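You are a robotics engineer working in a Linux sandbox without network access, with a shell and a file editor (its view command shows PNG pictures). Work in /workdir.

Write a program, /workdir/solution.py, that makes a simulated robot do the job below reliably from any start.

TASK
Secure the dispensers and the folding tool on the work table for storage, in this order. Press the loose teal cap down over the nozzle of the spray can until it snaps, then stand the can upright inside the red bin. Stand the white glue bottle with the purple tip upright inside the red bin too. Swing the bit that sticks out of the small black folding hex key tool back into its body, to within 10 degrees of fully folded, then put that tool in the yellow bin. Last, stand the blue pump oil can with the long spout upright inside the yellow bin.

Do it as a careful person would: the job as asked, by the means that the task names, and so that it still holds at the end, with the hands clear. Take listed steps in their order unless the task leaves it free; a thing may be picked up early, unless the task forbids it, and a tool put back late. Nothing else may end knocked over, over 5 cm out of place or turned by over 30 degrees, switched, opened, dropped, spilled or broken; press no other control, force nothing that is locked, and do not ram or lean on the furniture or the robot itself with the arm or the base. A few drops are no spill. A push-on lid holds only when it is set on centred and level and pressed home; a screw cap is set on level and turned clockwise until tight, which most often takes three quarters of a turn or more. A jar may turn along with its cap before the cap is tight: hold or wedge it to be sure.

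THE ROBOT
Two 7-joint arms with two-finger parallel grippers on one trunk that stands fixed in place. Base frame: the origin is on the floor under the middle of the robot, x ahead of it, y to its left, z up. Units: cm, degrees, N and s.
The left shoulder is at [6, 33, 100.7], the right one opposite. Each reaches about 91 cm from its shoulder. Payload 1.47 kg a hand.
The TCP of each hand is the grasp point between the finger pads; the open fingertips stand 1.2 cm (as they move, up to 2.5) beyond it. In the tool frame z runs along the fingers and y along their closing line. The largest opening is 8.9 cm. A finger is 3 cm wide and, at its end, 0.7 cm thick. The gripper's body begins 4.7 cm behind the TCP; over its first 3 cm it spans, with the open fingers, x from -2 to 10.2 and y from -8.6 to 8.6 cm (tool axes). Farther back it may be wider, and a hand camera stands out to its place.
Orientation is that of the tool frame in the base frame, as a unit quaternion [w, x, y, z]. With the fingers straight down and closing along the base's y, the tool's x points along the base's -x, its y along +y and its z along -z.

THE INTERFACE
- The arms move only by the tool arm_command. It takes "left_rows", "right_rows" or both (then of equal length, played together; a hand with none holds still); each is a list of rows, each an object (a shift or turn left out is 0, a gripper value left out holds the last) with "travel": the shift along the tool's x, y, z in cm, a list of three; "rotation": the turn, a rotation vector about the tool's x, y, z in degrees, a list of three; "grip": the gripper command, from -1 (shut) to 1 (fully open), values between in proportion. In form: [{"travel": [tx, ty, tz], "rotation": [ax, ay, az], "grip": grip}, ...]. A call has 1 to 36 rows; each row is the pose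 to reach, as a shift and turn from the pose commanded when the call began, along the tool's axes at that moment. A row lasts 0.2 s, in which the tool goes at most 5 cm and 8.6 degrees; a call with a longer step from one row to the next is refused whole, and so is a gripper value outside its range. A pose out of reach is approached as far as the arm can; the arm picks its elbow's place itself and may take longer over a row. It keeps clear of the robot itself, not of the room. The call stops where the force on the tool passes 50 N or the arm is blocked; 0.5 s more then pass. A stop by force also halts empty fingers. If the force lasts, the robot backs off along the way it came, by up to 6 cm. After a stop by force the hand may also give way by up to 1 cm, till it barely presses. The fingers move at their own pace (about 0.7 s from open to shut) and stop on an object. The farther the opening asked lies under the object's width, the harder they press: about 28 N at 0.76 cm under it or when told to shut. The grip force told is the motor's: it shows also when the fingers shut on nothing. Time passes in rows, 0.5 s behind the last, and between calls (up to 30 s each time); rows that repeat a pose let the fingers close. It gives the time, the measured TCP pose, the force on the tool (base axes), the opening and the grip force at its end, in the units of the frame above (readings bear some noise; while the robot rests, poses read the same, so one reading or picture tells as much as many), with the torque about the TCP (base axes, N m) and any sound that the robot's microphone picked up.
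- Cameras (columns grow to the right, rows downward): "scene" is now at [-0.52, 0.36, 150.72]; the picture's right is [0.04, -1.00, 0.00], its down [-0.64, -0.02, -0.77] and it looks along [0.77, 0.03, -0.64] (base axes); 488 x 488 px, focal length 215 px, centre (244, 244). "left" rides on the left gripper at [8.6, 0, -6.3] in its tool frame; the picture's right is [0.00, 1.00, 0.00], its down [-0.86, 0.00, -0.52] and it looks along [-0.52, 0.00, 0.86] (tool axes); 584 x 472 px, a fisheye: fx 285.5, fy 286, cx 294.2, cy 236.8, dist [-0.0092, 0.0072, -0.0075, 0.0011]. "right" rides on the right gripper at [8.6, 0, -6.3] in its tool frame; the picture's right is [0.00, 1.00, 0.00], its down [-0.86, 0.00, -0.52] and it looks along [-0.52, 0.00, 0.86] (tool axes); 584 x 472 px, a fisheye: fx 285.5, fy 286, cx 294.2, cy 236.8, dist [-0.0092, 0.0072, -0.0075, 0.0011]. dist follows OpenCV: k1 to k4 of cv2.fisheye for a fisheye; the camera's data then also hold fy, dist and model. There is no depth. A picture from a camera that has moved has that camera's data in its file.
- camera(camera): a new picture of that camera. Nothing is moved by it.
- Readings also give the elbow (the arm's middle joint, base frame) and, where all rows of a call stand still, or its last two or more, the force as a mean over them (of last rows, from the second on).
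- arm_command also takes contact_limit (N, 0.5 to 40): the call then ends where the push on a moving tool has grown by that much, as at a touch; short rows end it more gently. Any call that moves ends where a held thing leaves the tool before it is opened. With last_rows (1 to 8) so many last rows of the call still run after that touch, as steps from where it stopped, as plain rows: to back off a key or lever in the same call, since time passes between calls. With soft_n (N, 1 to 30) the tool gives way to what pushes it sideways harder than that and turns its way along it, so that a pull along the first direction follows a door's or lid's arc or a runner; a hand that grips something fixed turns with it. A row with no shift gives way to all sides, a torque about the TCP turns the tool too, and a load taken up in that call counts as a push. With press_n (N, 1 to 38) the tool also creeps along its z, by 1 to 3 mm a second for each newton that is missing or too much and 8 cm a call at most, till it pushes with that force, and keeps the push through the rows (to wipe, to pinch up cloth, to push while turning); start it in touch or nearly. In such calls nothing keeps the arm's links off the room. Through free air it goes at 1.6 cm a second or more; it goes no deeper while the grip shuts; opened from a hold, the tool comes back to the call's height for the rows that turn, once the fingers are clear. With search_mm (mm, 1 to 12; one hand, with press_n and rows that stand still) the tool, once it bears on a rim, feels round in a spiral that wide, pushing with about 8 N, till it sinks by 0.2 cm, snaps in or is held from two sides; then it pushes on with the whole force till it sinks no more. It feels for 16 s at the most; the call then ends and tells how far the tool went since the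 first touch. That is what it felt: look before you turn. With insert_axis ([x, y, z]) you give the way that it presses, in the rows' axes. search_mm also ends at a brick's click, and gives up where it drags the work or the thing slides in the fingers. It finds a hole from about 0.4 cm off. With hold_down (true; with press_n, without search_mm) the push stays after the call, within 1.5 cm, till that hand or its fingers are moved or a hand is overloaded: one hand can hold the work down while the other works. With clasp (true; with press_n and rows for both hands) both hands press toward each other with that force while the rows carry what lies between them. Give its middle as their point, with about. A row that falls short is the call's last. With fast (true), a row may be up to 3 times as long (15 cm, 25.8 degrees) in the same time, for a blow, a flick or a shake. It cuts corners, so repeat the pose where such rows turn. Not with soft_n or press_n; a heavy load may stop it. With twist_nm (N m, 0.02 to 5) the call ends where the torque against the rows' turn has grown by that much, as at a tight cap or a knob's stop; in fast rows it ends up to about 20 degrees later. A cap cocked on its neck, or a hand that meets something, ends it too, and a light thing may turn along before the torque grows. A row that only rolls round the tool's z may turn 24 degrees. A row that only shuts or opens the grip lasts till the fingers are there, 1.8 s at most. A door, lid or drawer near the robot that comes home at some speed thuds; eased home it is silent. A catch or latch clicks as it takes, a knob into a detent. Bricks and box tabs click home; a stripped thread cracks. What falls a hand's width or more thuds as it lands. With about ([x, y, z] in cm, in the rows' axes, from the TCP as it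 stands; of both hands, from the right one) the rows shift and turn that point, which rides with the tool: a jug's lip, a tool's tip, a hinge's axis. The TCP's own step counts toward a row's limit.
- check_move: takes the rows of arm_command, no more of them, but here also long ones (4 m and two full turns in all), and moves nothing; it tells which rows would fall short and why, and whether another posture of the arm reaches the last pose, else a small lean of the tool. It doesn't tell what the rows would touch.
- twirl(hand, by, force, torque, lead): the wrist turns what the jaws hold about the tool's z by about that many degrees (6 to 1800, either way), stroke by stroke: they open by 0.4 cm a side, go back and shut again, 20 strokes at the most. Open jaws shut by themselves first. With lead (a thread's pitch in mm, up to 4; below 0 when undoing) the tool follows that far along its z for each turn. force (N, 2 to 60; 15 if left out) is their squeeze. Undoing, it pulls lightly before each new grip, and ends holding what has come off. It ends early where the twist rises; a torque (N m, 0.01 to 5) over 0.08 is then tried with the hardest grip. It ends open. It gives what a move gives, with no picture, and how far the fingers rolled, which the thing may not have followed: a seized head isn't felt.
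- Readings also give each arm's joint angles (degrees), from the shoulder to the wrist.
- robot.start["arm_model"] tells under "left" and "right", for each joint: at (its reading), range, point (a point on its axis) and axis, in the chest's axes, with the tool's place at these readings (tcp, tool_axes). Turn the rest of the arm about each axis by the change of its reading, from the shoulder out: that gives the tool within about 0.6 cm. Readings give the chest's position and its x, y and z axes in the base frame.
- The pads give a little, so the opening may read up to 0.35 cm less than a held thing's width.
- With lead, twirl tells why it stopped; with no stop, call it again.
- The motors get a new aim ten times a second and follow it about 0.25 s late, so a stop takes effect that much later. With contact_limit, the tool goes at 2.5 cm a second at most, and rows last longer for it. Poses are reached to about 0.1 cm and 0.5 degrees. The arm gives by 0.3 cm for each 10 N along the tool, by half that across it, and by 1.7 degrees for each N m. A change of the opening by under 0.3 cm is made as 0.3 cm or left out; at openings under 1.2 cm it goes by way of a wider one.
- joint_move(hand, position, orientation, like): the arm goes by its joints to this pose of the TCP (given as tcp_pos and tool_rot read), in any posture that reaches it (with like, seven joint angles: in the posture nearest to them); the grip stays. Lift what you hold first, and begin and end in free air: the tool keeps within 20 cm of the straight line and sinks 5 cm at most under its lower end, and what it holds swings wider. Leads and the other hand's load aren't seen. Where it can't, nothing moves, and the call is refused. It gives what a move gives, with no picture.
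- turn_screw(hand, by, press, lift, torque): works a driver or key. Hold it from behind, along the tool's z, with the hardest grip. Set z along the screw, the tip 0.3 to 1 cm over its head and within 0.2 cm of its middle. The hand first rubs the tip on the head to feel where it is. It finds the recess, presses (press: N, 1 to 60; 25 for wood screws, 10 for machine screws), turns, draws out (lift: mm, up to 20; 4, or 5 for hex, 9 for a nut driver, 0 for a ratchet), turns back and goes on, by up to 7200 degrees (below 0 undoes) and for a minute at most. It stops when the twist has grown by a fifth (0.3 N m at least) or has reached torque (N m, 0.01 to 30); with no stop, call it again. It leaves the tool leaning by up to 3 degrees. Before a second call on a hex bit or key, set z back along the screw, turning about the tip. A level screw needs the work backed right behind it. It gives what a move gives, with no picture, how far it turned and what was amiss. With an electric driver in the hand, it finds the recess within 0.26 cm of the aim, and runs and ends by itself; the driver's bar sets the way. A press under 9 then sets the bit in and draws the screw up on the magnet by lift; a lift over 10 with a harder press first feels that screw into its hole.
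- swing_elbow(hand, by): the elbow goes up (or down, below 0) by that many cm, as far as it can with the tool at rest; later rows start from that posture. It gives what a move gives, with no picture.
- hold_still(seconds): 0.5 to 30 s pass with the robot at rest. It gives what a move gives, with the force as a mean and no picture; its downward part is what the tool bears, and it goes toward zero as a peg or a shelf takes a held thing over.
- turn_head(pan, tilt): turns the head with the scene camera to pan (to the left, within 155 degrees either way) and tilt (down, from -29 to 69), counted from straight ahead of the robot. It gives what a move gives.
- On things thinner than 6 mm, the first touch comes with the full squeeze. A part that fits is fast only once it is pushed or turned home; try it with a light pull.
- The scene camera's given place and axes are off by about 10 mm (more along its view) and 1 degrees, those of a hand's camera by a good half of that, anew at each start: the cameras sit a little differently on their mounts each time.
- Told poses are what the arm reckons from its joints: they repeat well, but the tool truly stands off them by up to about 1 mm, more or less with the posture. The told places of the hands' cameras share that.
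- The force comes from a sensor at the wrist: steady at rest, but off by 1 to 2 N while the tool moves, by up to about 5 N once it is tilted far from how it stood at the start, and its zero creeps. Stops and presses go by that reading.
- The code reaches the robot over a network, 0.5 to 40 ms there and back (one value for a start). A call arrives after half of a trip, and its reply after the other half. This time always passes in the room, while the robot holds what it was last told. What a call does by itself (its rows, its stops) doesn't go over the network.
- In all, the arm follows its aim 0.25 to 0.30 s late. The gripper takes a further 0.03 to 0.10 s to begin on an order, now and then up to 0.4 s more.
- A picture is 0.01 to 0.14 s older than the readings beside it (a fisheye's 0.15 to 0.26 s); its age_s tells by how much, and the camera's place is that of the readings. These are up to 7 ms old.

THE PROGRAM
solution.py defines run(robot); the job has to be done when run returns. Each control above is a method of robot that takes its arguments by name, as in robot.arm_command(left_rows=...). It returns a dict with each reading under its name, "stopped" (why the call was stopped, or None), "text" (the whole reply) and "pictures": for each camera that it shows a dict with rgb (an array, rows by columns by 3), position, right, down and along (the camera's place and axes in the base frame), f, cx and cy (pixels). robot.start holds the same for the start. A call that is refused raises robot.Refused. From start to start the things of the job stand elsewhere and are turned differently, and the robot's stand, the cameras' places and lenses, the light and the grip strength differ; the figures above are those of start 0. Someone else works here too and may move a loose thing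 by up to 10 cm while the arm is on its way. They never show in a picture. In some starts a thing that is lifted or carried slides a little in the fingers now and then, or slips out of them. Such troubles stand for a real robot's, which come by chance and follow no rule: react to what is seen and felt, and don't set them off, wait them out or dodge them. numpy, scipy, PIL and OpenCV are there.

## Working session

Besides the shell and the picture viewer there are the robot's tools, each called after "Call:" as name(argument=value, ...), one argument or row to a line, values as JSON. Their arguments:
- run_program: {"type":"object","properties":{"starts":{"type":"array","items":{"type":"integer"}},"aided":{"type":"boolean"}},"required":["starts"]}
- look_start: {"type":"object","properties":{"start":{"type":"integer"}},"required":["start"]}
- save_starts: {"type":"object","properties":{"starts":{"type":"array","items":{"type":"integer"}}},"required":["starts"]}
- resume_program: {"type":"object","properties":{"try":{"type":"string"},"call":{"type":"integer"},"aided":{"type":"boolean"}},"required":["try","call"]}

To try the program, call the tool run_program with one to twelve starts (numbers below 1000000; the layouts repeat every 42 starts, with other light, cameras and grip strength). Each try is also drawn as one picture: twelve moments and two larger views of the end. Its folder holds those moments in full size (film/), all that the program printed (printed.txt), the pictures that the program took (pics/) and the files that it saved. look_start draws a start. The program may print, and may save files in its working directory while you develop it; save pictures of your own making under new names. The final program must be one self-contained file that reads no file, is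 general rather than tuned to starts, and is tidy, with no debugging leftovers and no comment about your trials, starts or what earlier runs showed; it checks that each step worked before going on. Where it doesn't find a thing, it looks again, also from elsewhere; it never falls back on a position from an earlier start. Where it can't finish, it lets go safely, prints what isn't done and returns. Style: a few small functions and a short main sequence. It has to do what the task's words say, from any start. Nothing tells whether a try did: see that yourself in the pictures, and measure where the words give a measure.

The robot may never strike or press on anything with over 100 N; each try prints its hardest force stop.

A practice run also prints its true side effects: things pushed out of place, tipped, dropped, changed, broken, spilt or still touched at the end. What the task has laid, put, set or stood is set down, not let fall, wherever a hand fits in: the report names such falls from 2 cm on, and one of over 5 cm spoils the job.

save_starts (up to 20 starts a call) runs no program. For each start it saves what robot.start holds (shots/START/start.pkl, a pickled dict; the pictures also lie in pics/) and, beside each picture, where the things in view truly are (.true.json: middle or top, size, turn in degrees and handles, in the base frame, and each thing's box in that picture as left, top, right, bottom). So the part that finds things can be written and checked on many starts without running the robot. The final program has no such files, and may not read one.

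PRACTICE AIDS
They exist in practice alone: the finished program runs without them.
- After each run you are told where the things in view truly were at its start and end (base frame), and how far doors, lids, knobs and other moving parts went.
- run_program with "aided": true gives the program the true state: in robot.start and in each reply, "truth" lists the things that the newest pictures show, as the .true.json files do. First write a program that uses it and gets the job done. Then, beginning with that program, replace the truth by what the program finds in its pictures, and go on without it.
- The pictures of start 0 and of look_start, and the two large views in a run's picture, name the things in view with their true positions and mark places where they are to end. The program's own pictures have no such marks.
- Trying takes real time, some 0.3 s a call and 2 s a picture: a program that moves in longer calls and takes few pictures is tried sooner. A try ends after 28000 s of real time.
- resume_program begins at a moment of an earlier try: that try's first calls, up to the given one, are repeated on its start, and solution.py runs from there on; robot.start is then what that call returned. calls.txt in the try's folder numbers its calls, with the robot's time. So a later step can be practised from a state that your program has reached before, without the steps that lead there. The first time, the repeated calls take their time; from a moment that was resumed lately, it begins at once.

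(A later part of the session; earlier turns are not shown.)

View /tmp/m.png

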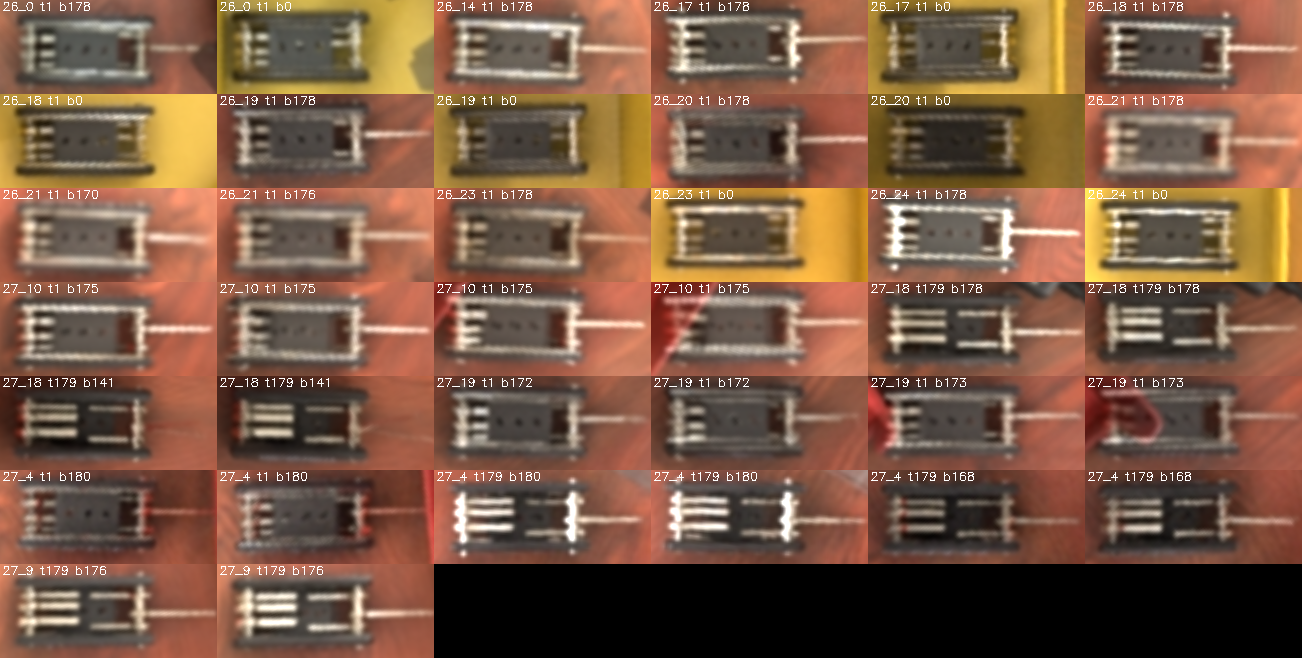

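```bash
cd /workdir; wc -l src/*.py; cat src/a_head.py src/b_view.py
```

```text
  118 src/a_head.py
  353 src/b_view.py
   24 src/c_hand.py
   63 src/d_arm.py
   88 src/e_rig.py
  222 src/f_plan.py
  172 src/g_bench.py
  425 src/h_job.py
 1465 total
"""Cap the spray can, fold the hex key tool and put four things away in two bins.

Lengths are in cm, angles in degrees; a pose is a 4 x 4 matrix in the base frame.
"""
import contextlib
import functools
import itertools
from collections import namedtuple

import cv2
import numpy as np
from scipy.ndimage import binary_fill_holes, gaussian_filter
from scipy.optimize import least_squares
from scipy.spatial import ConvexHull
from scipy.spatial.transform import Rotation, Slerp


class Trouble(Exception):
    """A step did not work."""


# ---------------------------------------------------------------- geometry

def shift(x=0.0, y=0.0, z=0.0):
    pose = np.eye(4)
    pose[:3, 3] = x, y, z
    return pose


def turn(x=0.0, y=0.0, z=0.0):
    pose = np.eye(4)
    pose[:3, :3] = Rotation.from_rotvec([x, y, z], degrees=True).as_matrix()
    return pose


def place(pose, points):
    """Points given in the frame of a pose (or of a stack of poses), in the outer frame."""
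    return np.asarray(points) @ np.swapaxes(pose[..., :3, :3], -1, -2) + pose[..., None, :3, 3]


def yaw_of(pose):
    return np.degrees(np.arctan2(pose[1, 0], pose[0, 0]))


def lean_of(pose):
    return np.degrees(np.arccos(np.clip(pose[..., 2, 2], -1, 1)))


def apart(a, b):
    return np.linalg.norm((a - b)[..., :3, 3], axis=-1)


def pointing(heading, tilt):
    """Fingers down, then raised by tilt toward heading, with the camera on the upper side."""
    return turn(z=heading) @ turn(y=-tilt) @ turn(x=180)


def lathe(*profile):
    """Points of a round body, from (radius, height) pairs."""
    angles = np.radians(np.arange(0, 360, 7.5))
    return np.array([(r * np.cos(a), r * np.sin(a), z) for r, z in profile for a in angles])


def tube(a, b):
    """Points of a piece of the oil can's spout."""
    ball = lathe(*((.38 * np.cos(t), .38 * np.sin(t)) for t in np.linspace(-1.5, 1.5, 7)))[::4]
    return np.vstack([ball + a, ball + b])


def block(*levels):
    """Corners of a box, from (half length, half width, height) triples."""
    return np.array([(a * i, b * j, z) for a, b, z in levels for i in (-1, 1) for j in (-1, 1)])


# ---------------------------------------------------------------- what things look like
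# A thing's frame lies in the middle of its foot. Its x points to a bin's low front, to the
# hex tool's hinge and to the oil can's handle.

HUES = {'red': (-14, 7, .55), 'wood': (7, 27, .33), 'brass': (27, 55, .3), 'yellow': (33, 55, .5),
        'teal': (155, 198, .25), 'blue': (208, 240, .28), 'purple': (255, 310, .28)}
CAP_SEAT = 13.0     # height of the cap's lower edge once it has snapped on
BIN_FLOOR = 0.4
ROUND = ('cap', 'can', 'capped can')
TARGETS = {'cap': 'can', 'capped can': 'red bin', 'glue': 'red bin', 'tool': 'yellow bin',
           'oil can': 'yellow bin'}
HINGE = np.array([3.35, 0.0, 1.1])
SPOUT = np.array([(-1, 0, 14.7), (-2, 0, 16.1), (-4, 0, 17.4), (-6, 0, 17.9), (-8, 0, 18.2),
                  (-10, 0, 18.2), (-11.8, 0, 18.2)])
BIN = [block((11.4, 7.1, 0), (11.55, 7.25, 6.6)), block((.1, 7.1, 0), (.4, 7.4, 12.5)) - [11.3, 0, 0],
       *(block((11.4, .1, 0), (11.7, .4, 12.5)) + [0, y, 0] for y in (-7, 7))]
SHOULDER = np.vstack([lathe((1.4, 12.9)), *(lathe((2.1, 7.5), (2.1, 9.3)) + [x, 0, 0] for x in (-1.2, 1.2))])
CAP = lathe((3.28, 0), (3.2, 4.35), (3.0, 4.6))

# Convex parts, each with its colour.
OUTLINES = {
    'cap': [('teal', CAP)],
    'can': [('tin', lathe((3.3, .2), (3.3, 12.6), (2.7, 13.6), (1.6, 14.6)))],
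    'capped can': [('teal', CAP + [0, 0, CAP_SEAT]), ('pale', lathe((3.3, .2), (3.3, CAP_SEAT)))],
    'glue': [('purple', lathe((1.5, 13), (1.5, 14.7), (.2, 16.8))), ('pale', SHOULDER)],
    'tool': [('grey', block((3.6, 1.95, .7), (3.6, 1.95, 1.8)))],
    'oil can': [('blue', lathe((3.9, .2), (3.9, 7), (2, 9.3))),
                ('brass', lathe((1.95, 9.4), (1.95, 11.1))),
                ('brass', tube(*SPOUT[:2])), ('brass', tube(*SPOUT[3::2]))],
    'red bin': [('red', part) for part in BIN],
    'yellow bin': [('yellow', part) for part in BIN],
}
BANDS = {'capped can': [('teal', lathe((3.3, .6), (3.3, 1.9)))]}     # they tell which way a thing lies
# Level cuts (colour, height, half length, half width); a cut as long as it is wide is round.
CUTS = {
    'cap': [('teal', .5, 3.2, 3.2), ('teal', 4.3, 3.2, 3.2)],
    'can': [('tin', 3, 3.2, 3.2), ('tin', 7, 3.2, 3.2), ('tin', 11, 3.2, 3.2), ('pale', 14, 2, 2)],
    'capped can': [('pale', 5, 3.2, 3.2), ('teal', 13.5, 3.2, 3.2), ('teal', 17.3, 3.2, 3.2)],
    'glue': [('purple', 13, 1.5, 1.5), ('purple', 14.6, 1.5, 1.5)],
    'tool': [('grey', 1.2, 3.8, 2), ('dark', 1.2, 3.8, 2)],
    'oil can': [('blue', 1, 3.8, 3.8), ('blue', 6.5, 3.8, 3.8)],
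    'red bin': [('red', .5, 11.4, 7.1), ('red', 12, 11.7, 7.4)],
    'yellow bin': [('yellow', .5, 11.4, 7.1), ('yellow', 12, 11.7, 7.4)],
}


# ---------------------------------------------------------------- pictures

class View:
    """A picture of a hand's fisheye camera, with its colour masks."""

    def __init__(self, picture, mount, opening, load=None):
        self.picture = picture
        self.focal = np.array([picture['f'], picture['fy']])
        self.centre = np.array([picture['cx'], picture['cy']])
        axes = np.column_stack([picture[key] for key in ('right', 'down', 'along')])
        self.told = shift(*picture['position'])
        self.told[:3, :3] = Rotation.from_matrix(axes).as_matrix()
        self.remount(mount)
        self.rgb = cv2.GaussianBlur(picture['rgb'].astype(np.float32) / 255, (0, 0), .7)
        self.seen = self.unhidden(opening, load)
        self.masks = self.colours()

    def remount(self, mount):
        """Correct the told camera pose by the mount's error (a shift and a turn)."""
        self.pose = self.told @ shift(*mount[:3]) @ turn(*mount[3:])
        self.origin = self.pose[:3, 3]

    def bend(self, angle):
        return angle * np.polyval([*self.picture['dist'][::-1], 1], angle ** 2)

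    def lens(self, local):
        radius = np.hypot(local[..., 0], local[..., 1]) + 1e-9
        angle = np.minimum(np.arctan2(radius, local[..., 2]), 1.5)
        return local[..., :2] * (self.bend(angle) / radius)[..., None] * self.focal + self.centre - .5

    def project(self, points):
        return self.lens((points - self.origin) @ self.pose[:3, :3])

    def rays(self, pixels):
        flat = (pixels + .5 - self.centre) / self.focal
        radius = np.linalg.norm(flat, axis=-1, keepdims=True) + 1e-9
        angles = np.linspace(0, 1.5, 600)
        angle = np.interp(radius, self.bend(angles), angles)
        return np.concatenate([flat / radius * np.sin(angle), np.cos(angle)], -1) @ self.pose[:3, :3].T

    def unhidden(self, opening, load):
        """Where the picture shows neither the lens's rim nor the hand or the points of its load."""
        rows, columns = self.rgb.shape[:2]
        seen = np.zeros((rows, columns), np.float32)
        cv2.circle(seen, tuple(int(c) for c in self.centre), 290, 1, -1)
        seen[int(.87 * rows):] = 0
        camera = shift(8.65, 0, -6.3) @ turn(y=-31.2) @ turn(z=90)
        for part in [*hand_parts(opening)[:6], *([] if load is None else [load])]:
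            pixels = self.lens(place(np.linalg.inv(camera), part)).astype(np.int32)
            cv2.fillConvexPoly(seen, cv2.convexHull(pixels), 0)
        return cv2.erode(seen, np.ones((19, 29), np.uint8))

    def colours(self):
        hue, saturation, value = cv2.split(cv2.cvtColor(self.rgb, cv2.COLOR_RGB2HSV))
        hue = (hue + 40) % 360 - 40
        masks = {name: (hue > low) & (hue <= high) & (saturation > least) & (value > .06)
                 for name, (low, high, least) in HUES.items()}
        level, depth = (np.median(x[masks['wood']]) if masks['wood'].any() else .5 for x in (value, saturation))
        in_bin, tint, light = (cv2.medianBlur(np.uint8(255 * x), 91) / 255
                               for x in (masks['yellow'], saturation, value))
        tinted = (in_bin > 0) & ((value < .58 * light) | (saturation < .72 * tint))
        masks['grey'] = (saturation < .33) | (value < .3 * level) | tinted
        masks['dark'] = (saturation < .42) & (value < .7 * level) | tinted & (value < light)
        masks['pale'] = (saturation < .72 * depth) & (value > .6 * level)
        masks['tin'] = masks['pale'] | masks['teal']
        return {name: mask * self.seen for name, mask in masks.items()}


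def sample(image, pixels):
    pixels = pixels.astype(np.float32)
    return cv2.remap(image, pixels[..., 0], pixels[..., 1], cv2.INTER_LINEAR)


def share(views, colour, points):
    """For a 2-D array of points: in what share of the views each has this colour."""
    hits, seen = 0, .2
    for view in views:
        pixels = view.project(points)
        hits = hits + sample(view.masks[colour], pixels)
        seen = seen + sample(view.seen, pixels)
    return hits / seen


def matches(views):
    """Pairs of views with the pixels that show the same spots."""
    sift = cv2.SIFT_create(2500, contrastThreshold=.015, enable_precise_upscale=True)
    features = []
    for view in views:
        grey = cv2.createCLAHE(3, (6, 6)).apply(cv2.cvtColor(view.picture['rgb'], cv2.COLOR_RGB2GRAY))
        keys, marks = sift.detectAndCompute(grey, view.seen.astype(np.uint8))
        features.append((view, np.array([key.pt for key in keys]), marks))
    for (a, at_a, marks_a), (b, at_b, marks_b) in itertools.combinations(features, 2):
        good = [(m.queryIdx, m.trainIdx) for m, n in cv2.BFMatcher().knnMatch(marks_a, marks_b, k=2)
                if m.distance < .75 * n.distance]
        if len(good) > 5:
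            i, j = np.transpose(good)
            _, miss, far = triangulate(a, b, at_a[i], at_b[j])
            keep = (abs(miss) < 12) & (far > 12) & (far < 150)
            yield a, b, at_a[i[keep]], at_b[j[keep]]


def triangulate(a, b, pixels_a, pixels_b):
    """Where rays meet, by how many pixels they miss each other, and how far away."""
    ray_a, ray_b, base = a.rays(pixels_a), b.rays(pixels_b), b.origin - a.origin
    normal = np.cross(ray_a, ray_b)
    square = (normal ** 2).sum(1) + 1e-9
    far_a = (np.cross(base, ray_b) * normal).sum(1) / square
    far_b = (np.cross(base, ray_a) * normal).sum(1) / square
    points = (a.origin + ray_a * far_a[:, None] + b.origin + ray_b * far_b[:, None]) / 2
    miss = normal @ base / np.sqrt(square) / np.hypot(far_a, far_b) * a.focal[0]
    return points, miss, np.minimum(far_a, far_b)


def calibrate(views):
    """The mount's error that makes one camera's views agree, and the spots they then show."""
    pairs = list(matches(views))

    def misses(mount):
        for view in views:
            view.remount(mount)
        return np.concatenate([triangulate(*pair)[1] for pair in pairs] + [mount / 2])

    mount = np.zeros(6)
    for scale in (2, .5):
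        mount = least_squares(misses, mount, loss='cauchy', f_scale=scale).x
    agree = abs(misses(mount)[:-6]) < 1
    return mount, np.vstack([triangulate(*pair)[0] for pair in pairs])[agree]


def table_height(points):
    counts, edges = np.histogram(points[:, 2], np.arange(40, 100, .5))
    height = edges[np.argmax(np.convolve(counts, [1, 1, 1], 'same'))] + .25
    for band in (1, .4):
        height = np.median(points[abs(points[:, 2] - height) < band, 2])
    return height


# ---------------------------------------------------------------- finding things

def stencil(length, width, yaw, cell):
    """Filters that take the mean of a cut's inside and of the rim round it."""
    half = int((np.hypot(length, width) + 2) / cell)
    x, y = np.mgrid[-half:half + 1, -half:half + 1] * cell
    c, s = np.cos(np.radians(yaw)), np.sin(np.radians(yaw))
    along, across = abs(c * x + s * y) - length, abs(c * y - s * x) - width
    out = np.hypot(x, y) - width if length == width else np.maximum(along, across)
    inside, rim = out < 0, (out > .3) & (out < 1.8)
    ends, sides = rim & (along > across), rim & (along <= across)
    return inside / inside.sum(), (ends / ends.sum() + sides / sides.sum()) / 2


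def search(name, views, height, area, taken):
    """Upright poses in an area (x from, x to, y from, y to) that suit the views, the best first."""
    cell, solid = (.8, 4) if 'bin' in name else (.4, 0)
    x, y = np.meshgrid(np.arange(*area[:2], cell), np.arange(*area[2:], cell), indexing='ij')
    cuts = [(*(share(views, tint, np.dstack([x, y, 0 * x + height + z])) for tint in (colour, 'wood')), size)
            for colour, z, *size in CUTS[name]]

    def score(yaw, own, table, size):
        inside, rim = stencil(*size, yaw, cell)
        return cv2.filter2D(own, -1, inside - rim) - solid * cv2.filter2D(table, -1, inside)

    yaws = np.arange(0, 180 if name == 'tool' or 'bin' in name else 1, 6)
    scores = np.array([sum(score(yaw, *cut) for cut in cuts) for yaw in yaws])
    for pose in taken:
        scores[:, np.hypot(x - pose[0, 3], y - pose[1, 3]) < 4.5] = -np.inf
    least = scores.max() - .5 * abs(scores.max())
    for _ in range(4):
        k, i, j = np.unravel_index(np.argmax(scores), scores.shape)
        if scores[k, i, j] >= least:
            yield shift(x[i, j], y[i, j], height) @ turn(z=yaws[k])
        alike = abs((yaws - yaws[k] + 90) % 180 - 90) < 45
        scores[alike[:, None, None] & (np.hypot(x - x[i, j], y - y[i, j]) < 5)] = -np.inf


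def blobs(views, colour, radius, height, area):
    """The middles of the blobs of a colour and size over an area, the plainest first."""
    points = np.moveaxis(np.mgrid[area[0]:area[1], area[2]:area[3], height + 1:height + 19], 0, -1)
    own = share(views, colour, points.reshape(len(points), -1, 3)).reshape(points.shape[:3]) ** 3
    scores = gaussian_filter(own, radius / 2) - gaussian_filter(own, radius)
    for _ in range(3):
        middle = points.reshape(-1, 3)[np.argmax(scores)]
        scores[np.linalg.norm(points - middle, axis=3) < 6] = -1
        yield middle


def scatter(points, dice, count=70):
    """Random points just under the surface of a convex part."""
    faces = points[ConvexHull(points).simplices]
    sizes = np.linalg.norm(np.cross(faces[:, 1] - faces[:, 0], faces[:, 2] - faces[:, 0]), axis=1)
    chosen = dice.choice(faces, count, p=sizes / sizes.sum()) * dice.dirichlet([1, 1, 1], count)[..., None]
    return .95 * chosen.sum(1) + .05 * points.mean(0)


def search_fallen(name, views, height, area):
    """Leaning or lying poses in which a thing's parts cover their colours, found by random trials."""
    def score(poses):
        own = [share(views, tint, place(poses, points)).mean(1) for tint, points in parts]
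        lowest = place(poses, foot)[..., 2].min(1)
        bare = share(views, 'wood', place(poses, foot)).mean(1)
        return own[0] + 1.5 * np.sqrt(own).mean(0) - bare / 3 - abs(lowest - height) / 15

    dice, (colour, first), foot = np.random.default_rng(0), OUTLINES[name][0], BULK[name][:48:3]
    parts = [(tint, scatter(points, dice)) for tint, points in OUTLINES[name] + BANDS.get(name, [])]
    for middle in 2 * list(blobs(views, colour, np.ptp(first, axis=0).mean() / 2, height, area)):
        poses, centred = shift(*middle)[None], shift(*-first.mean(0))
        for reach, swing in (.8, 150), (.9, 30), (.7, 15), (.5, 8), (.3, 4), (.2, 2):
            steps = np.tile(np.eye(4), (3000, 1, 1))
            steps[:, :3, 3] = dice.normal(0, reach, (3000, 3))
            steps[:, :3, :3] = Rotation.from_rotvec(dice.normal(0, swing, (3000, 3)), degrees=True).as_matrix()
            poses = dice.choice(poses, 3000) @ steps
            poses = poses[np.argsort(-score(poses @ centred))[:40]]
        yield poses[0] @ centred


def contour(view, pose, points):
    """Evenly spread points of a convex part's outline, in the thing's own frame."""
    local = place(pose, points) - view.origin
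    axes = np.linalg.svd(local.mean(0)[None])[2]
    flat = local @ axes.T
    corners = points[ConvexHull(flat[:, 1:] / flat[:, :1]).vertices]
    corners = np.vstack([corners, corners[:1]])
    run = np.r_[0, np.cumsum(np.linalg.norm(np.diff(corners, axis=0), axis=1))]
    return np.column_stack([np.interp(np.linspace(0, run[-1], 90, endpoint=False), run, column)
                            for column in corners.T])


def outline(view, pose, parts):
    """Points of the outline that convex parts have together, their pixels and their normals there."""
    rims = np.array([contour(view, pose, points) for points in parts])
    pixels = view.project(place(pose, rims))
    normals = (np.roll(pixels, 1, 1) - np.roll(pixels, -1, 1))[..., ::-1] * [1, -1]
    normals /= np.linalg.norm(normals, axis=2, keepdims=True) + 1e-9
    normals *= np.sign(((pixels - pixels.mean(1, keepdims=True)) * normals).sum((1, 2), keepdims=True))
    covered = np.zeros(view.seen.shape, np.uint8)
    for polygon in pixels:
        cv2.fillPoly(covered, [polygon.round().astype(np.int32)], 1)
    outer = sample(covered, pixels + 2.5 * normals) == 0
    return rims[outer], pixels[outer], normals[outer]


def edges(view, pose, colour, parts, window):
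    """Outline points, their normals in the picture and the colour's edge near each of them."""
    rim, pixels, normals = outline(view, pose, [points for tint, points in parts if tint == colour])
    steps = np.arange(-window - 3, window + 3.1, .5)
    lines = pixels[:, None] + steps[:, None] * normals[:, None]
    rgb, mask = sample(view.rgb, lines), sample(view.masks[colour], lines)
    contrast = np.linalg.norm(rgb[:, 8:-4] - rgb[:, 4:-8], axis=2)
    border = np.clip(mask[:, :-12] - mask[:, 12:], 0, 1)
    best = np.argmax(contrast * (border + .1) * np.exp(-.5 * (steps[6:-6] / window) ** 2), axis=1)
    each = np.arange(len(rim))
    seen = sample(view.seen, lines).min(1) > .5
    keep = seen & (border[each, best] > .5)
    return rim[keep], normals[keep], lines[each, best + 6][keep], seen.sum()


def fit(parts, pose, views, free):
    """Move a pose along its free axes (0-2 shifts, 3-5 turns) onto the edges in the views.

    Gives the pose and the share of the visible outline that lies on an edge.
    """
    def moved(values):
        step = np.zeros(6)
        step[list(free)] = values
        return pose @ shift(*step[:3]) @ turn(*step[3:] * 10)

    def misses(values):
        trial = moved(values)
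        return np.concatenate([((view.project(place(trial, rim)) - edge) * normals).sum(1)
                               for view, rim, normals, edge, _ in found] + [values])

    for window in (10, 6, 3, 2):
        found = [(view, *edges(view, pose, colour, parts, window)) for view in views for colour in dict(parts)]
        result = least_squares(misses, np.zeros(len(free)), loss='cauchy', f_scale=window / 3)
        pose = moved(result.x)
    return pose, (abs(result.fun[:-len(free)]) < 2).sum() / (sum(part[-1] for part in found) + 20)


def bit_sign(views, pose):
    """How plainly the views show a thin line where the tool's bit would stick out."""
    x, y = np.mgrid[4.5:6.8:.15, -1.05:.66:.05]
    signs = []
    for view in views:
        pixels = view.project(place(pose, np.dstack([x, y, 0 * x + HINGE[2]])))
        light = np.log(sample(view.rgb, pixels) + .06)
        rise, fall = light[:, 7:-7] - light[:, :-14], light[:, 7:-7] - light[:, 14:]
        ridge = np.linalg.norm(np.minimum(abs(rise), abs(fall)) * (rise * fall > 0), axis=2)
        if sample(view.seen, pixels[:, 7:-7]).min() > .5:
            signs.append(np.median(ridge, 0).max())
    return np.mean(signs or [0])


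def front_sign(view, pose, colour):
    """How plainly a view shows a bin's front: its label from outside, its notch from inside."""
    z, y = np.meshgrid([2, 4.6, 9, 11], np.arange(-4.5, 4.6, .5), indexing='ij')
    pixels = view.project(place(pose, np.dstack([0 * y + 11.6, y, z])))
    foot, label, notch, top = sample(view.masks[colour], pixels)
    ahead = (np.linalg.inv(pose) @ view.pose)[0, 3] - 11.6
    signs = foot * notch * (1 - label) if ahead > 0 else label * (1 - notch) * (1 - top)
    return (signs * sample(view.seen, pixels).min(0)).mean() * min(abs(ahead) / 15, 1)


def facing(name, pose, views):
    """How well the views agree with the way that a thing is turned."""
    if name == 'tool':
        return bit_sign(views, pose)
    if name == 'oil can':
        return share(views, 'brass', place(pose, np.linspace(SPOUT[:-1], SPOUT[1:], 4))).mean()
    if name == 'glue':
        ends, sides = share(views, 'pale', place(pose, [block((2.7, .7, 9.3)), block((.7, 2.7, 9.3))]))
        return (ends - sides).mean()
    return np.mean([front_sign(view, pose, name.split()[0]) for view in views])


def rolled(name, pose, views):
    """A pose turned about its own axis to where it suits the views best."""
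    return max((pose @ turn(z=yaw) for yaw in range(0, 360, 2)), key=lambda trial: facing(name, trial, views))


def recognise(name, views, height, area, taken, expected=None):
    """A thing's pose in the views, and the share of its outline that they show there."""
    def kept(pose):
        return 0 if expected is None else .05 * (angle(pose, expected) < 45) + .1 * (apart(pose, expected) < 2)

    def best(guesses):
        fits = [fit(OUTLINES[name], guess, views, free) for guess in guesses]
        return max(fits, key=lambda found: found[1] + kept(found[0]))

    free = (0, 1) if name in ROUND else (0, 1, 3, 4, 5) if name == 'oil can' else (0, 1, 5)
    guesses = list(search(name, views, height, area, taken))
    if name in ('oil can', 'glue'):
        guesses = [rolled(name, fit(OUTLINES[name][:1], guesses[0], views, (0, 1))[0], views)]
    pose, quality = best(guesses + [expected] * (expected is not None))
    if 'bin' in name:
        pose, quality = best(pose @ shift(x) @ turn(z=yaw) for x in (0, -2.5, 2.5) for yaw in (0, 180))
    if name not in (*ROUND, 'oil can'):
        pose = max(pose, pose @ turn(z=180), key=lambda p: facing(name, p, views) + kept(p))
    return pose, quality


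def recognise_fallen(name, views, height, area):
    """The same for a thing that may lean or lie."""
    free, fits = range(5 if name in ROUND else 6), []
    for guess in search_fallen(name, views, height, area):
        fits.append(fit(OUTLINES[name], guess, views, free))
        if name == 'oil can':
            guess = rolled(name, fit(OUTLINES[name][:2], guess, views, range(5))[0], views)
        else:
            guess = fits[-1][0]
        fits.append(fit(OUTLINES[name], guess, views, free))
    return max(fits, key=lambda found: found[1])
```

```bash
cd /workdir; cat src/c_hand.py src/d_arm.py
```

```text
def finger_reach(opening):
    """How far the fingertips stand beyond the TCP; they swing out as they shut."""
    return np.sqrt(5.5 ** 2 - (opening / 2 - .9) ** 2) - 3.0


def hand_parts(opening):
    """The hand as convex parts of eight corners each, in the tool frame; the fingers come first."""
    def level(x0, x1, y0, y1, z):
        return [(x0, y0, z), (x0, y1, z), (x1, y0, z), (x1, y1, z)]

    pad, tip, knee = opening / 2, finger_reach(opening), 5.6 + opening / 3
    finger = [level(-1.5, 1.5, pad, pad + .75, tip) + level(-1.5, 1.5, pad, pad + 1.6, tip - 1.6),
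              level(-1.5, 1.5, pad, pad + 1.6, tip - 1.6) + level(-1.5, 1.5, pad, pad + 1.8, tip - 4.6),
              level(-1.2, 1.2, pad, pad + 1.8, tip - 4.6) + level(-1.2, 1.2, 2, knee, tip - 7.2)]
    body = [level(-2.6, 2.7, -5, 5, -4.6) + level(-3, 3.2, -5.3, 5.3, -9.5),
            level(-3, 3.2, -5.3, 5.3, -9.5) + level(-3.8, 3.8, -4.4, 4.4, -15),
            level(-1.2, 1.2, -knee, knee, tip - 7.2) + level(-1.2, 1.2, -5.5, 5.5, -9.5),
            level(-6, -3, -2, 2, -8.1) + level(-6, -3, -2, 2, -12),
            level(8.8, 10, -1.8, 1.8, -6.2) + level(6.7, 11.4, -1.8, 1.8, -9.3),
            level(3, 10, -1.5, 1.5, -10.1) + level(3, 8, -1.5, 1.5, -12.5),
            level(-4.5, 4.5, -4.5, 4.5, -15) + level(-5.5, 5.5, -5.5, 5.5, -28)]
    return np.concatenate([finger, np.array(finger) * [1, -1, 1], body])


@functools.cache
def hand_points(opening):
    """Points on the hand's skin, close enough together to test for collisions."""
    skin = []
    for part in hand_parts(opening):
        grid = part.reshape(2, 2, 2, 3)
        for axis in range(3):
            near, far = grid.take(0, axis), grid.take(1, axis)
            grid = np.linspace(near, far, 2 + int(abs(far - near).max() / 1.2), axis=axis)
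        skin += [grid.take([0, -1], axis).reshape(-1, 3) for axis in range(3)]
    return np.unique(np.vstack(skin).round(2), axis=0)


class Arm:
    """The kinematics of one arm, held with its elbow up."""

    def __init__(self, start, hand):
        model = start['arm_model'][hand]
        chest, tool = shift(*start['chest position']), shift(*model['tcp'])
        chest[:3, :3] = np.transpose(start['chest axes'])
        tool[:3, :3] = Rotation.from_matrix(np.transpose(model['tool_axes'])).as_matrix()
        self.at, self.tool = np.array(model['at']), chest @ tool
        self.points = place(chest, model['point'])
        self.axes = np.array(model['axis']) @ chest[:3, :3].T
        self.sign = np.sign(self.points[0, 1])

    def azimuth(self, pose):
        offset = pose[..., :3, 3] - self.points[0]
        return np.degrees(np.arctan2(offset[..., 1], offset[..., 0]))

    def forward(self, joints):
        """Tool poses and Jacobians for a stack of joint angles."""
        pose, points, axes = np.tile(np.eye(4), (len(joints), 1, 1)), [], []
        for point, axis, angles in zip(self.points, self.axes, (joints - self.at).T):
            points.append(place(pose, [point])[:, 0])
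            axes.append(pose[:, :3, :3] @ axis)
            step = np.tile(np.eye(4), (len(joints), 1, 1))
            step[:, :3, :3] = Rotation.from_rotvec(np.outer(angles, axis), degrees=True).as_matrix()
            step[:, :3, 3] = point - step[:, :3, :3] @ point
            pose = pose @ step
        pose = pose @ self.tool
        swing = np.cross(axes, pose[:, :3, 3] - np.array(points)) / 30
        return pose, np.concatenate([swing, axes], 2).transpose(1, 2, 0)

    def solve(self, poses):
        """Joint angles for a stack of poses, and their margin to stops and singular postures."""
        joints = np.tile([0., 20, 0, 100, 0, 70, 0], (len(poses), 1))
        joints[:, 0] = self.azimuth(poses) * self.axes[0, 2]
        for _ in range(24):
            now, jacobian = self.forward(joints)
            jacobian[:, :, 2] = 0
            twist = Rotation.from_matrix(poses[:, :3, :3] @ now[:, :3, :3].transpose(0, 2, 1))
            error = np.c_[(poses - now)[:, :3, 3] / 30, twist.as_rotvec()]
            normal = jacobian.transpose(0, 2, 1) @ jacobian + 1e-3 * np.eye(7)
            step = np.linalg.solve(normal, jacobian.transpose(0, 2, 1) @ error[..., None])[..., 0]
            joints += np.degrees(step) / np.maximum(1, 2.5 * abs(step).max(1, keepdims=True))
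        joints = (joints + 180) % 360 - 180
        j = joints.T
        margin = np.min([j[1] + 70, j[3] - 30, 160 - j[3], 110 - abs(j[4]), j[5] - 10, 150 - j[5],
                         172 - abs(j[6]), 2 * (22 + self.sign * poses[:, 1, 3])], 0)
        return joints, np.where(np.linalg.norm(error, axis=1) < .005, margin, -99)
```

```bash
cd /workdir; cat src/e_rig.py src/f_plan.py
```

```text
# ---------------------------------------------------------------- moving

def angle(a, b):
    """By how much two poses, or stacks of poses, are turned against each other."""
    return np.degrees(np.arccos(np.clip(((a * b)[..., :3, :3].sum((-1, -2)) - 1) / 2, -1, 1)))


def mileage(poses):
    """How far along a way each of its poses lies; a turn of 1.7 degrees counts as a cm."""
    steps = np.maximum(apart(poses[1:], poses[:-1]), angle(poses[1:], poses[:-1]) / 1.7)
    return np.r_[0, np.cumsum(steps + 1e-5)]


def spread(poses, count):
    """So many evenly spaced poses on the straight ways from the first of the poses to the last."""
    marks, found = mileage(poses), np.tile(np.eye(4), (count, 1, 1))
    at = np.linspace(0, marks[-1], count)
    found[:, :3, :3] = Slerp(marks, Rotation.from_matrix(poses[:, :3, :3]))(at).as_matrix()
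    found[:, :3, 3] = np.transpose([np.interp(at, marks, line) for line in poses[:, :3, 3].T])
    return found


def path(poses, step=4.0):
    """Rows that lead through the poses, at most step cm apart."""
    poses = np.array(poses)
    return spread(poses, int(mileage(poses)[-1] / step) + 2)[1:]


class Hand:
    """One arm with its gripper and its camera."""

    def __init__(self, robot, side):
        self.robot, self.side, self.arm = robot, side, Arm(robot.start, side)
        self.mount, self.heard = np.zeros(6), ''
        self.load = None    # the name of what the hand holds, and its grasp
        self.sag = 0        # how much lower than gripped it may hang
        self.read(robot.start)

    def read(self, reply):
        w, *xyz = reply[self.side + '_tool_rot']
        self.pose = shift(*reply[self.side + '_tcp_pos'])
        self.pose[:3, :3] = Rotation.from_quat([*xyz, w]).as_matrix()
        self.opening, self.reply = reply[self.side + '_grip_width'], reply
        self.force = np.array(reply[self.side + '_ft_force'])
        self.heard += reply['text'].partition('heard:')[2]
        return reply['stopped']

    def command(self, rows, **options):
        return self.read(self.robot.arm_command(**{self.side + '_rows': rows}, **options))

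    def follow(self, rows, **options):
        """Go through the poses, one in each row; gives the reason if the arm was stopped."""
        for first in range(0, len(rows), 32):
            lead = path([self.pose, rows[first]], 4.5)[:-1]
            steps = np.linalg.inv(self.pose) @ np.concatenate([lead, rows[first:first + 32]])
            twists = Rotation.from_matrix(steps[:, :3, :3]).as_rotvec(degrees=True)
            stopped = self.command([{'travel': pose[:3, 3].tolist(), 'rotation': twist.tolist()}
                                    for pose, twist in zip(steps, twists)], **options)
            if stopped:
                return stopped

    def glide(self, *poses, step=4.0, **options):
        return self.follow(path([self.pose, *poses], step), **options)

    def swing(self, pose):
        """Go by the joints to a pose in free air."""
        *xyz, w = Rotation.from_matrix(pose[:3, :3]).as_quat()
        joints = self.arm.solve(pose[None])[0][0]
        try:
            return self.read(self.robot.joint_move(hand=self.side, position=pose[:3, 3].tolist(),
                                                   orientation=[w, *xyz], like=joints.tolist()))
        except self.robot.Refused:
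            way = self.arm.forward(np.linspace(self.reply[self.side + '_joint angles'], joints, 16))[0]
            way[:, 2, 3] = np.maximum(way[:, 2, 3], min(self.pose[2, 3], pose[2, 3]))
            return self.glide(*way[1:-1], pose)

    def grip(self, opening):
        self.command([{'grip': float(np.clip(opening / 8.89 * 2 - 1, -1, 1))}])

    def rest(self):
        self.read(self.robot.hold_still(seconds=.5))

    def look(self, hidden=None):
        self.rest()
        picture = self.robot.camera(camera=self.side)['pictures'][self.side]
        return View(picture, self.mount, self.opening, hidden)


# ---------------------------------------------------------------- planning

# The room a thing takes, as upright rounded boxes: x, y, half length, half width, radius, top.
WALLS = [(0, 7.4, 11.5, .4, 0, 12.6), (0, -7.4, 11.5, .4, 0, 12.6), (-11.2, 0, .8, 7.4, 0, 12.6),
         (11.5, 0, .4, 7.4, 0, 6.8), (11.5, 6.6, .4, 1, 0, 12.6), (11.5, -6.6, .4, 1, 0, 12.6)]
SOLIDS = {
    'cap': [(0, 0, 0, 0, 3.3, 4.6)],
    'can': [(0, 0, 0, 0, 3.35, 16.2)],
    'capped can': [(0, 0, 0, 0, 3.35, 17.6)],
    'glue': [(0, 0, 0, 0, 3.4, 12.5), (0, 0, 0, 0, 1.5, 17.5)],
    'tool': [(0, 0, 4.1, 2.1, 0, 2.3), (6, 0, 2, 0, .4, 1.5)],
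    'oil can': [(0, 0, 0, 0, 3.9, 9), (3, 0, 3, 0, .8, 13.2), (-6, 0, 6, 0, .6, 18.7)],
    'red bin': WALLS + [(-8.3, 0, 0, 4, 1.7, 1.5)],
    'yellow bin': WALLS,
}
# The points of a carried thing that may meet something.
BULK = {
    'cap': lathe((3.3, 0), (3.3, 4.6)),
    'can': lathe((3.35, 0), (2, 0), (3.35, 13), (1, 16.2)),
    'capped can': lathe((3.35, 0), (2, 0), (3.35, 17.6)),
    'glue': np.vstack([lathe((2.2, 0), (2.2, 10), (.2, 17.5)) + [x, 0, 0] for x in (-1.2, 1.2)]),
    'tool': np.mgrid[-4.1:4.1:9j, -2.05:2.05:5j, 0:2.2:2j].reshape(3, -1).T,
    'oil can': np.vstack([lathe((3.9, 0), (2.5, 0), (3.9, 7)), SPOUT - [0, 0, .4],
                          block((.2, .7, 2.4), (.2, .7, 12)) + [6.5, 0, 0]]),
}
HOVER = 6.5     # a hand comes down straight from so far above a grasp
OVER_BIN = 15.5     # and from so far above a place in a bin
BACK = shift(z=-5)  # it comes to a fallen thing from so far back along its fingers
LOW = 2.8       # a load is carried so far above whatever is under it
ABOVE = 15      # the hand that folds the tool comes down from so far above
NEAR = 15      # a thing so near another may be in the way to it
CLEAR = 27      # so far above the table a hand is over everything

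Grasp = namedtuple('Grasp', 'pose width cost')


def grasp_at(x, lowest, heading, tilt, width, cost=0.0):
    """A grasp whose fingertips come down to the height lowest."""
    drop = finger_reach(width) * np.cos(np.radians(tilt)) + 1.5 * np.sin(np.radians(tilt))
    return Grasp(shift(x, 0, lowest + drop) @ pointing(heading, tilt), width, cost + tilt / 200)


GRASPS = {
    'cap': [grasp_at(0, .7, 0, tilt, 6.2) for tilt in (0, 15, 30, 45)],
    'can': [grasp_at(0, 10.3, 0, tilt, 6.6) for tilt in (0, 20)],
    'capped can': [grasp_at(0, lowest, 0, tilt, 6.6)
                   for lowest, tilt in ((11.6, 0), (11.9, 15), (12.3, 30), (12.6, 40))],
    'glue': [grasp_at(-1.2, 7.9, 0, 30, 4.2), grasp_at(-.6, 7.5, 0, 45, 4.2), grasp_at(0, 11.2, 0, 0, 3.2, .5),
             grasp_at(-.6, 10.6, 0, 15, 3.4, .4), grasp_at(-.6, 9.9, 0, 30, 3.7, .3)]
    + [grasp_at(0, 12.9, heading, tilt, 3, 1.5) for heading in (0, 60, 120) for tilt in (10, 40)],
    'tool': [grasp_at(-.7, .4, heading, tilt, 4.1, .6 - tilt / 50 * (heading / 90 - 1))
             for heading in (0, 180) for tilt in (0, 10, 20, 30)],
    'oil can': [grasp_at(-1.6, lowest, 0, tilt, .9) for lowest, tilt in ((13, 0), (13, 15), (13.7, 30))]
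    + [grasp_at(-1.6, lowest, 180, tilt, .9) for lowest, tilt in ((13, 0), (12.7, 15), (12.4, 30), (12.2, 45))]
    + [grasp_at(.5, 9.55, 180, tilt, 3.9, 1.2) for tilt in (35, 50)],
}
# A tool on its back is held by its tail, as its bit folds in from above.
TAIL_GRASPS = [grasp_at(-2.3, .3, 0, tilt, 4.1) for tilt in (30, 40, 50)]
# Where a fallen thing is gripped to stand it up: frames on its axis, with its width there.
NECKS = {'cap': [(shift(z=2.3), 6.2)],
         'capped can': [(shift(z=13), 6.6), (shift(z=15), 6.4), (shift(z=10), 6.6)],
         'glue': [(shift(z=13.9), 3), (shift(z=14.7), 3), (shift(z=8.5), 6.6)],
         'oil can': [(shift(*SPOUT[0]) @ turn(y=-30), .9), (shift(*SPOUT[1]) @ turn(y=-45), .9)]}
PRESSES = [Grasp(shift(z=17.7) @ pointing(0, tilt) @ shift(min(tilt, 1.5), 0, -finger_reach(0)), 0, tilt / 100)
           for tilt in (0, 15, 30, 45)]


def options(pairs):
    """A stack of poses and their costs."""
    poses, costs = zip(*pairs)
    return np.array(poses), np.array(costs, float)


def stances(name, pose):
    """Poses as which a thing may be taken: it is round, or it rights itself between the pads."""
    if name in ROUND:
        return options((pose @ turn(z=yaw), 0) for yaw in range(0, 360, 10))
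    return options((pose @ turn(z=side + yaw), abs(yaw) / 15)
                   for side in ((0, 180) if name == 'glue' else (0,)) for yaw in range(-24, 25, 8))


def slots(name, pose):
    """Poses for a thing on or in its target; they leave room for the thing that follows."""
    if name == 'cap':
        return stances(name, pose @ shift(z=CAP_SEAT))
    floor = pose @ shift(z=BIN_FLOOR)
    if name == 'tool':
        return options((floor @ shift(x, y, 4.1 * np.sin(np.radians(abs(dip)))) @ turn(z=yaw) @ turn(y=dip),
                        abs(dip) / 40 - abs(x) / 15)
                       for x in (-4, 4.5, 5.5) for y in (-1.8, -.9, 0, .9, 1.8)
                       for yaw in range(0, 360, 15) for dip in (-10, 0, 10))
    if name == 'oil can':
        pairs = [(shift(x, y) @ turn(z=yaw)) for x in (-5.5, -4.5, -3.5, 3.5, 4.5, 5.5, 6.3)
                 for y in (-1.5, 0, 1.5) for yaw in range(0, 360, 12)]
        return options((floor @ spot, max(0, *abs(place(spot, SPOUT)[-1, :2]) - [11, 6.8]) / 5) for spot in pairs)
    xs = (6.2, 6.8) if name == 'capped can' else (-2.4, -1.7)
    return options((floor @ shift(x, y) @ turn(z=yaw), abs(y) / 20)
                   for x in xs for y in (-2, 0, 2) for yaw in range(0, 360, 15))


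def room(points, things, wall):
    """For each row of points, how far it stays from the things and the wall (3 cm at most)."""
    gaps = np.minimum(points[..., 1] - wall, 3)
    for name, pose in things.items():
        near = (points[..., 2] < pose[2, 3] + 22) & (abs(points[..., 0] - pose[0, 3]) < 17) \
            & (abs(points[..., 1] - pose[1, 3]) < 17)
        x, y, z = place(np.linalg.inv(pose), points[near]).T
        for at_x, at_y, length, width, radius, top in SOLIDS[name]:
            aside = np.hypot(np.maximum(abs(x - at_x) - length, 0), np.maximum(abs(y - at_y) - width, 0))
            gaps[near] = np.minimum(gaps[near], np.maximum(aside - radius, abs(z - top / 2) - top / 2))
    return gaps.min(-1)


def merits_of(arm, poses, skin, things, wall, rises):
    """How well a hand fits at each pose and is at ease so far above it; -inf where it is not."""
    margin, merits = np.full(len(poses), 20.), np.full(len(poses), -np.inf)
    for rise in rises:
        margin[margin > 0] = np.minimum(margin[margin > 0], arm.solve(shift(z=rise) @ poses[margin > 0])[1])
        if not (margin > 0).any():
            return merits
    points = place(poses[margin > 0], skin).astype(np.float32)
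    gaps = room(points, things, wall)
    beyond = np.maximum(points[..., 0].max(1) - poses[margin > 0, 0, 3] - 6, 0)
    merits[margin > 0] = np.where(gaps > .35, 2 * np.sqrt(np.clip(gaps, 0, 2)) - beyond / 25, -np.inf)
    return merits + margin / 25


def rate(arm, choices, grasp, skin, things, wall, hover=HOVER):
    """The poses in which a hand can hold a thing at these choices, and their merits."""
    poses = choices[0] @ grasp.pose
    merits = merits_of(arm, poses, skin, things, wall, (hover, 0)) - choices[1] - grasp.cost
    return poses[merits > -np.inf], merits[merits > -np.inf]


def best_move(starts, goals):
    """The merit and the two poses of the best move from rated starts to rated goals, or None."""
    a, b = starts[0][:, None], goals[0][None]
    merits = starts[1][:, None] + goals[1] - angle(a, b) / 120 - apart(a, b) / 60
    if merits.size:
        i, j = np.unravel_index(np.argmax(merits), merits.shape)
        return merits[i, j], starts[0][i], goals[0][j]


def leaning(pose):
    """An upright frame at a pose whose x points to where the pose's z leans."""
    return shift(*pose[:3, 3]) @ turn(z=np.degrees(np.arctan2(pose[1, 2], pose[0, 2])))


def neck_grasps(name, pose, neck, width):
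    """Grasps of a fallen thing, each as it is taken and as it is held in the end, and their costs.

    Until the thing is half up, its neck may pivot between fingers that close on a level line.
    """
    frame, skin = leaning(pose @ neck) @ turn(y=lean_of(pose @ neck)), hand_points(width + 2)
    kinds = [(roll, 0) for roll in range(-90, 91, 30)] + [(0, lean_of(pose) / 2)]
    hands, costs = options(
        ([frame @ turn(z=roll) @ pointing(0, tilt) @ turn(z=flip) @ shift(z=past - finger_reach(width))
          for tilt in (first, first - lag)], abs(roll) / 90 + lag / 35 - 2 * past)
        for (roll, lag), first, flip, past in itertools.product(kinds, range(0, 91, 15), (0, 180), (1.2, .5)))
    fine = room(place(hands, skin[skin[:, 2] < -1]), {name: pose}, -200).min(1) > .1
    return np.linalg.inv(pose) @ hands[fine], costs[fine]


def rightings(name, pose, floor):
    """Ways on which a fallen thing comes upright with its foot kept low, and their costs."""
    frame, floor = leaning(pose), max(floor, place(pose, BULK[name][:48])[:, 2].min())
    for slide, side, yaw, rest in itertools.product((-2, 0, 3, 7), (-2, 0, 2), range(-90, 91, 30), (0, 9)):
        goal = frame @ shift(slide, side) @ turn(z=yaw) @ turn(y=rest - lean_of(pose)) @ np.linalg.inv(frame) @ pose
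        way = spread(np.array([pose, goal]), 7)
        way[1:, 2, 3] += floor + .5 - place(way[1:], BULK[name])[..., 2].min(1)
        yield way, np.hypot(slide, side) / 15 + abs(yaw) / 150 + rest / 12


def skin_of(name, grasp, opening):
    """The points of a hand and of the thing that it carries."""
    return np.vstack([hand_points(opening), place(np.linalg.inv(grasp.pose), BULK[name])])


def column(arm, pose, top):
    """Poses from a pose up to the height top, drawn in or out as far as the arm needs."""
    heights = np.linspace(0, top - pose[2, 3], 2 + int(abs(top - pose[2, 3]) / 4))[1:]
    bearing = np.radians(arm.azimuth(pose))
    pulls = sorted(np.arange(-15, 26), key=abs)
    poses = np.array([[shift(-pull * np.cos(bearing), -pull * np.sin(bearing), height) @ pose
                       for pull in pulls] for height in heights])
    margins = arm.solve(poses.reshape(-1, 4, 4))[1].reshape(len(heights), -1)
    needed = np.minimum(np.minimum(heights - HOVER, 6)[:, None], margins.max(1, keepdims=True))
    return [row[np.argmax(fine)] for row, fine in zip(poses, margins >= needed)]


def arc(arm, a, b):
    """Poses from a to b that turn about the upright the way round that the wrist allows."""
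    def heading(pose):
        return (yaw_of(pose @ turn(z=90)) + 90 - arm.azimuth(pose) + 180) % 360 - 180 + arm.azimuth(pose)

    swing = heading(b) - heading(a)
    unturned = spread(np.array([a, spun(b, -swing)]), 50)
    return np.array([spun(pose, yaw) for pose, yaw in zip(unturned, np.linspace(0, swing, 50))])


def spun(pose, yaw):
    """A pose turned about the upright through its own origin."""
    return shift(*pose[:3, 3]) @ turn(z=yaw) @ shift(*-pose[:3, 3]) @ pose


def shortfall(poses, skin, skyline):
    """How much higher each pose would have to be for its skin to stay over a skyline."""
    points = place(poses, skin)
    cells = np.clip((points[..., :2] - GRID[0, 0]).round().astype(int), 0, np.subtract(skyline.shape, 1))
    return (skyline[cells[..., 0], cells[..., 1]] - points[..., 2]).max(1)


def low_way(poses, skin, skyline):
    """Rows along the poses that keep as low as the skyline lets them and come down straight at the end."""
    way, heights = poses.copy(), poses[:, 2, 3] + shortfall(poses, skin, skyline)
    way[:, 2, 3] = 0
    marks = mileage(way)
    heights[[0, -1]] = np.maximum(heights, poses[:, 2, 3])[[0, -1]]
    way[:, 2, 3] = (heights - 2 * np.maximum(abs(marks[:, None] - marks) - 1, 0)).max(1)
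    return np.concatenate([path([poses[0], *way]), way[-1:], path([way[-1], poses[-1]])])
```

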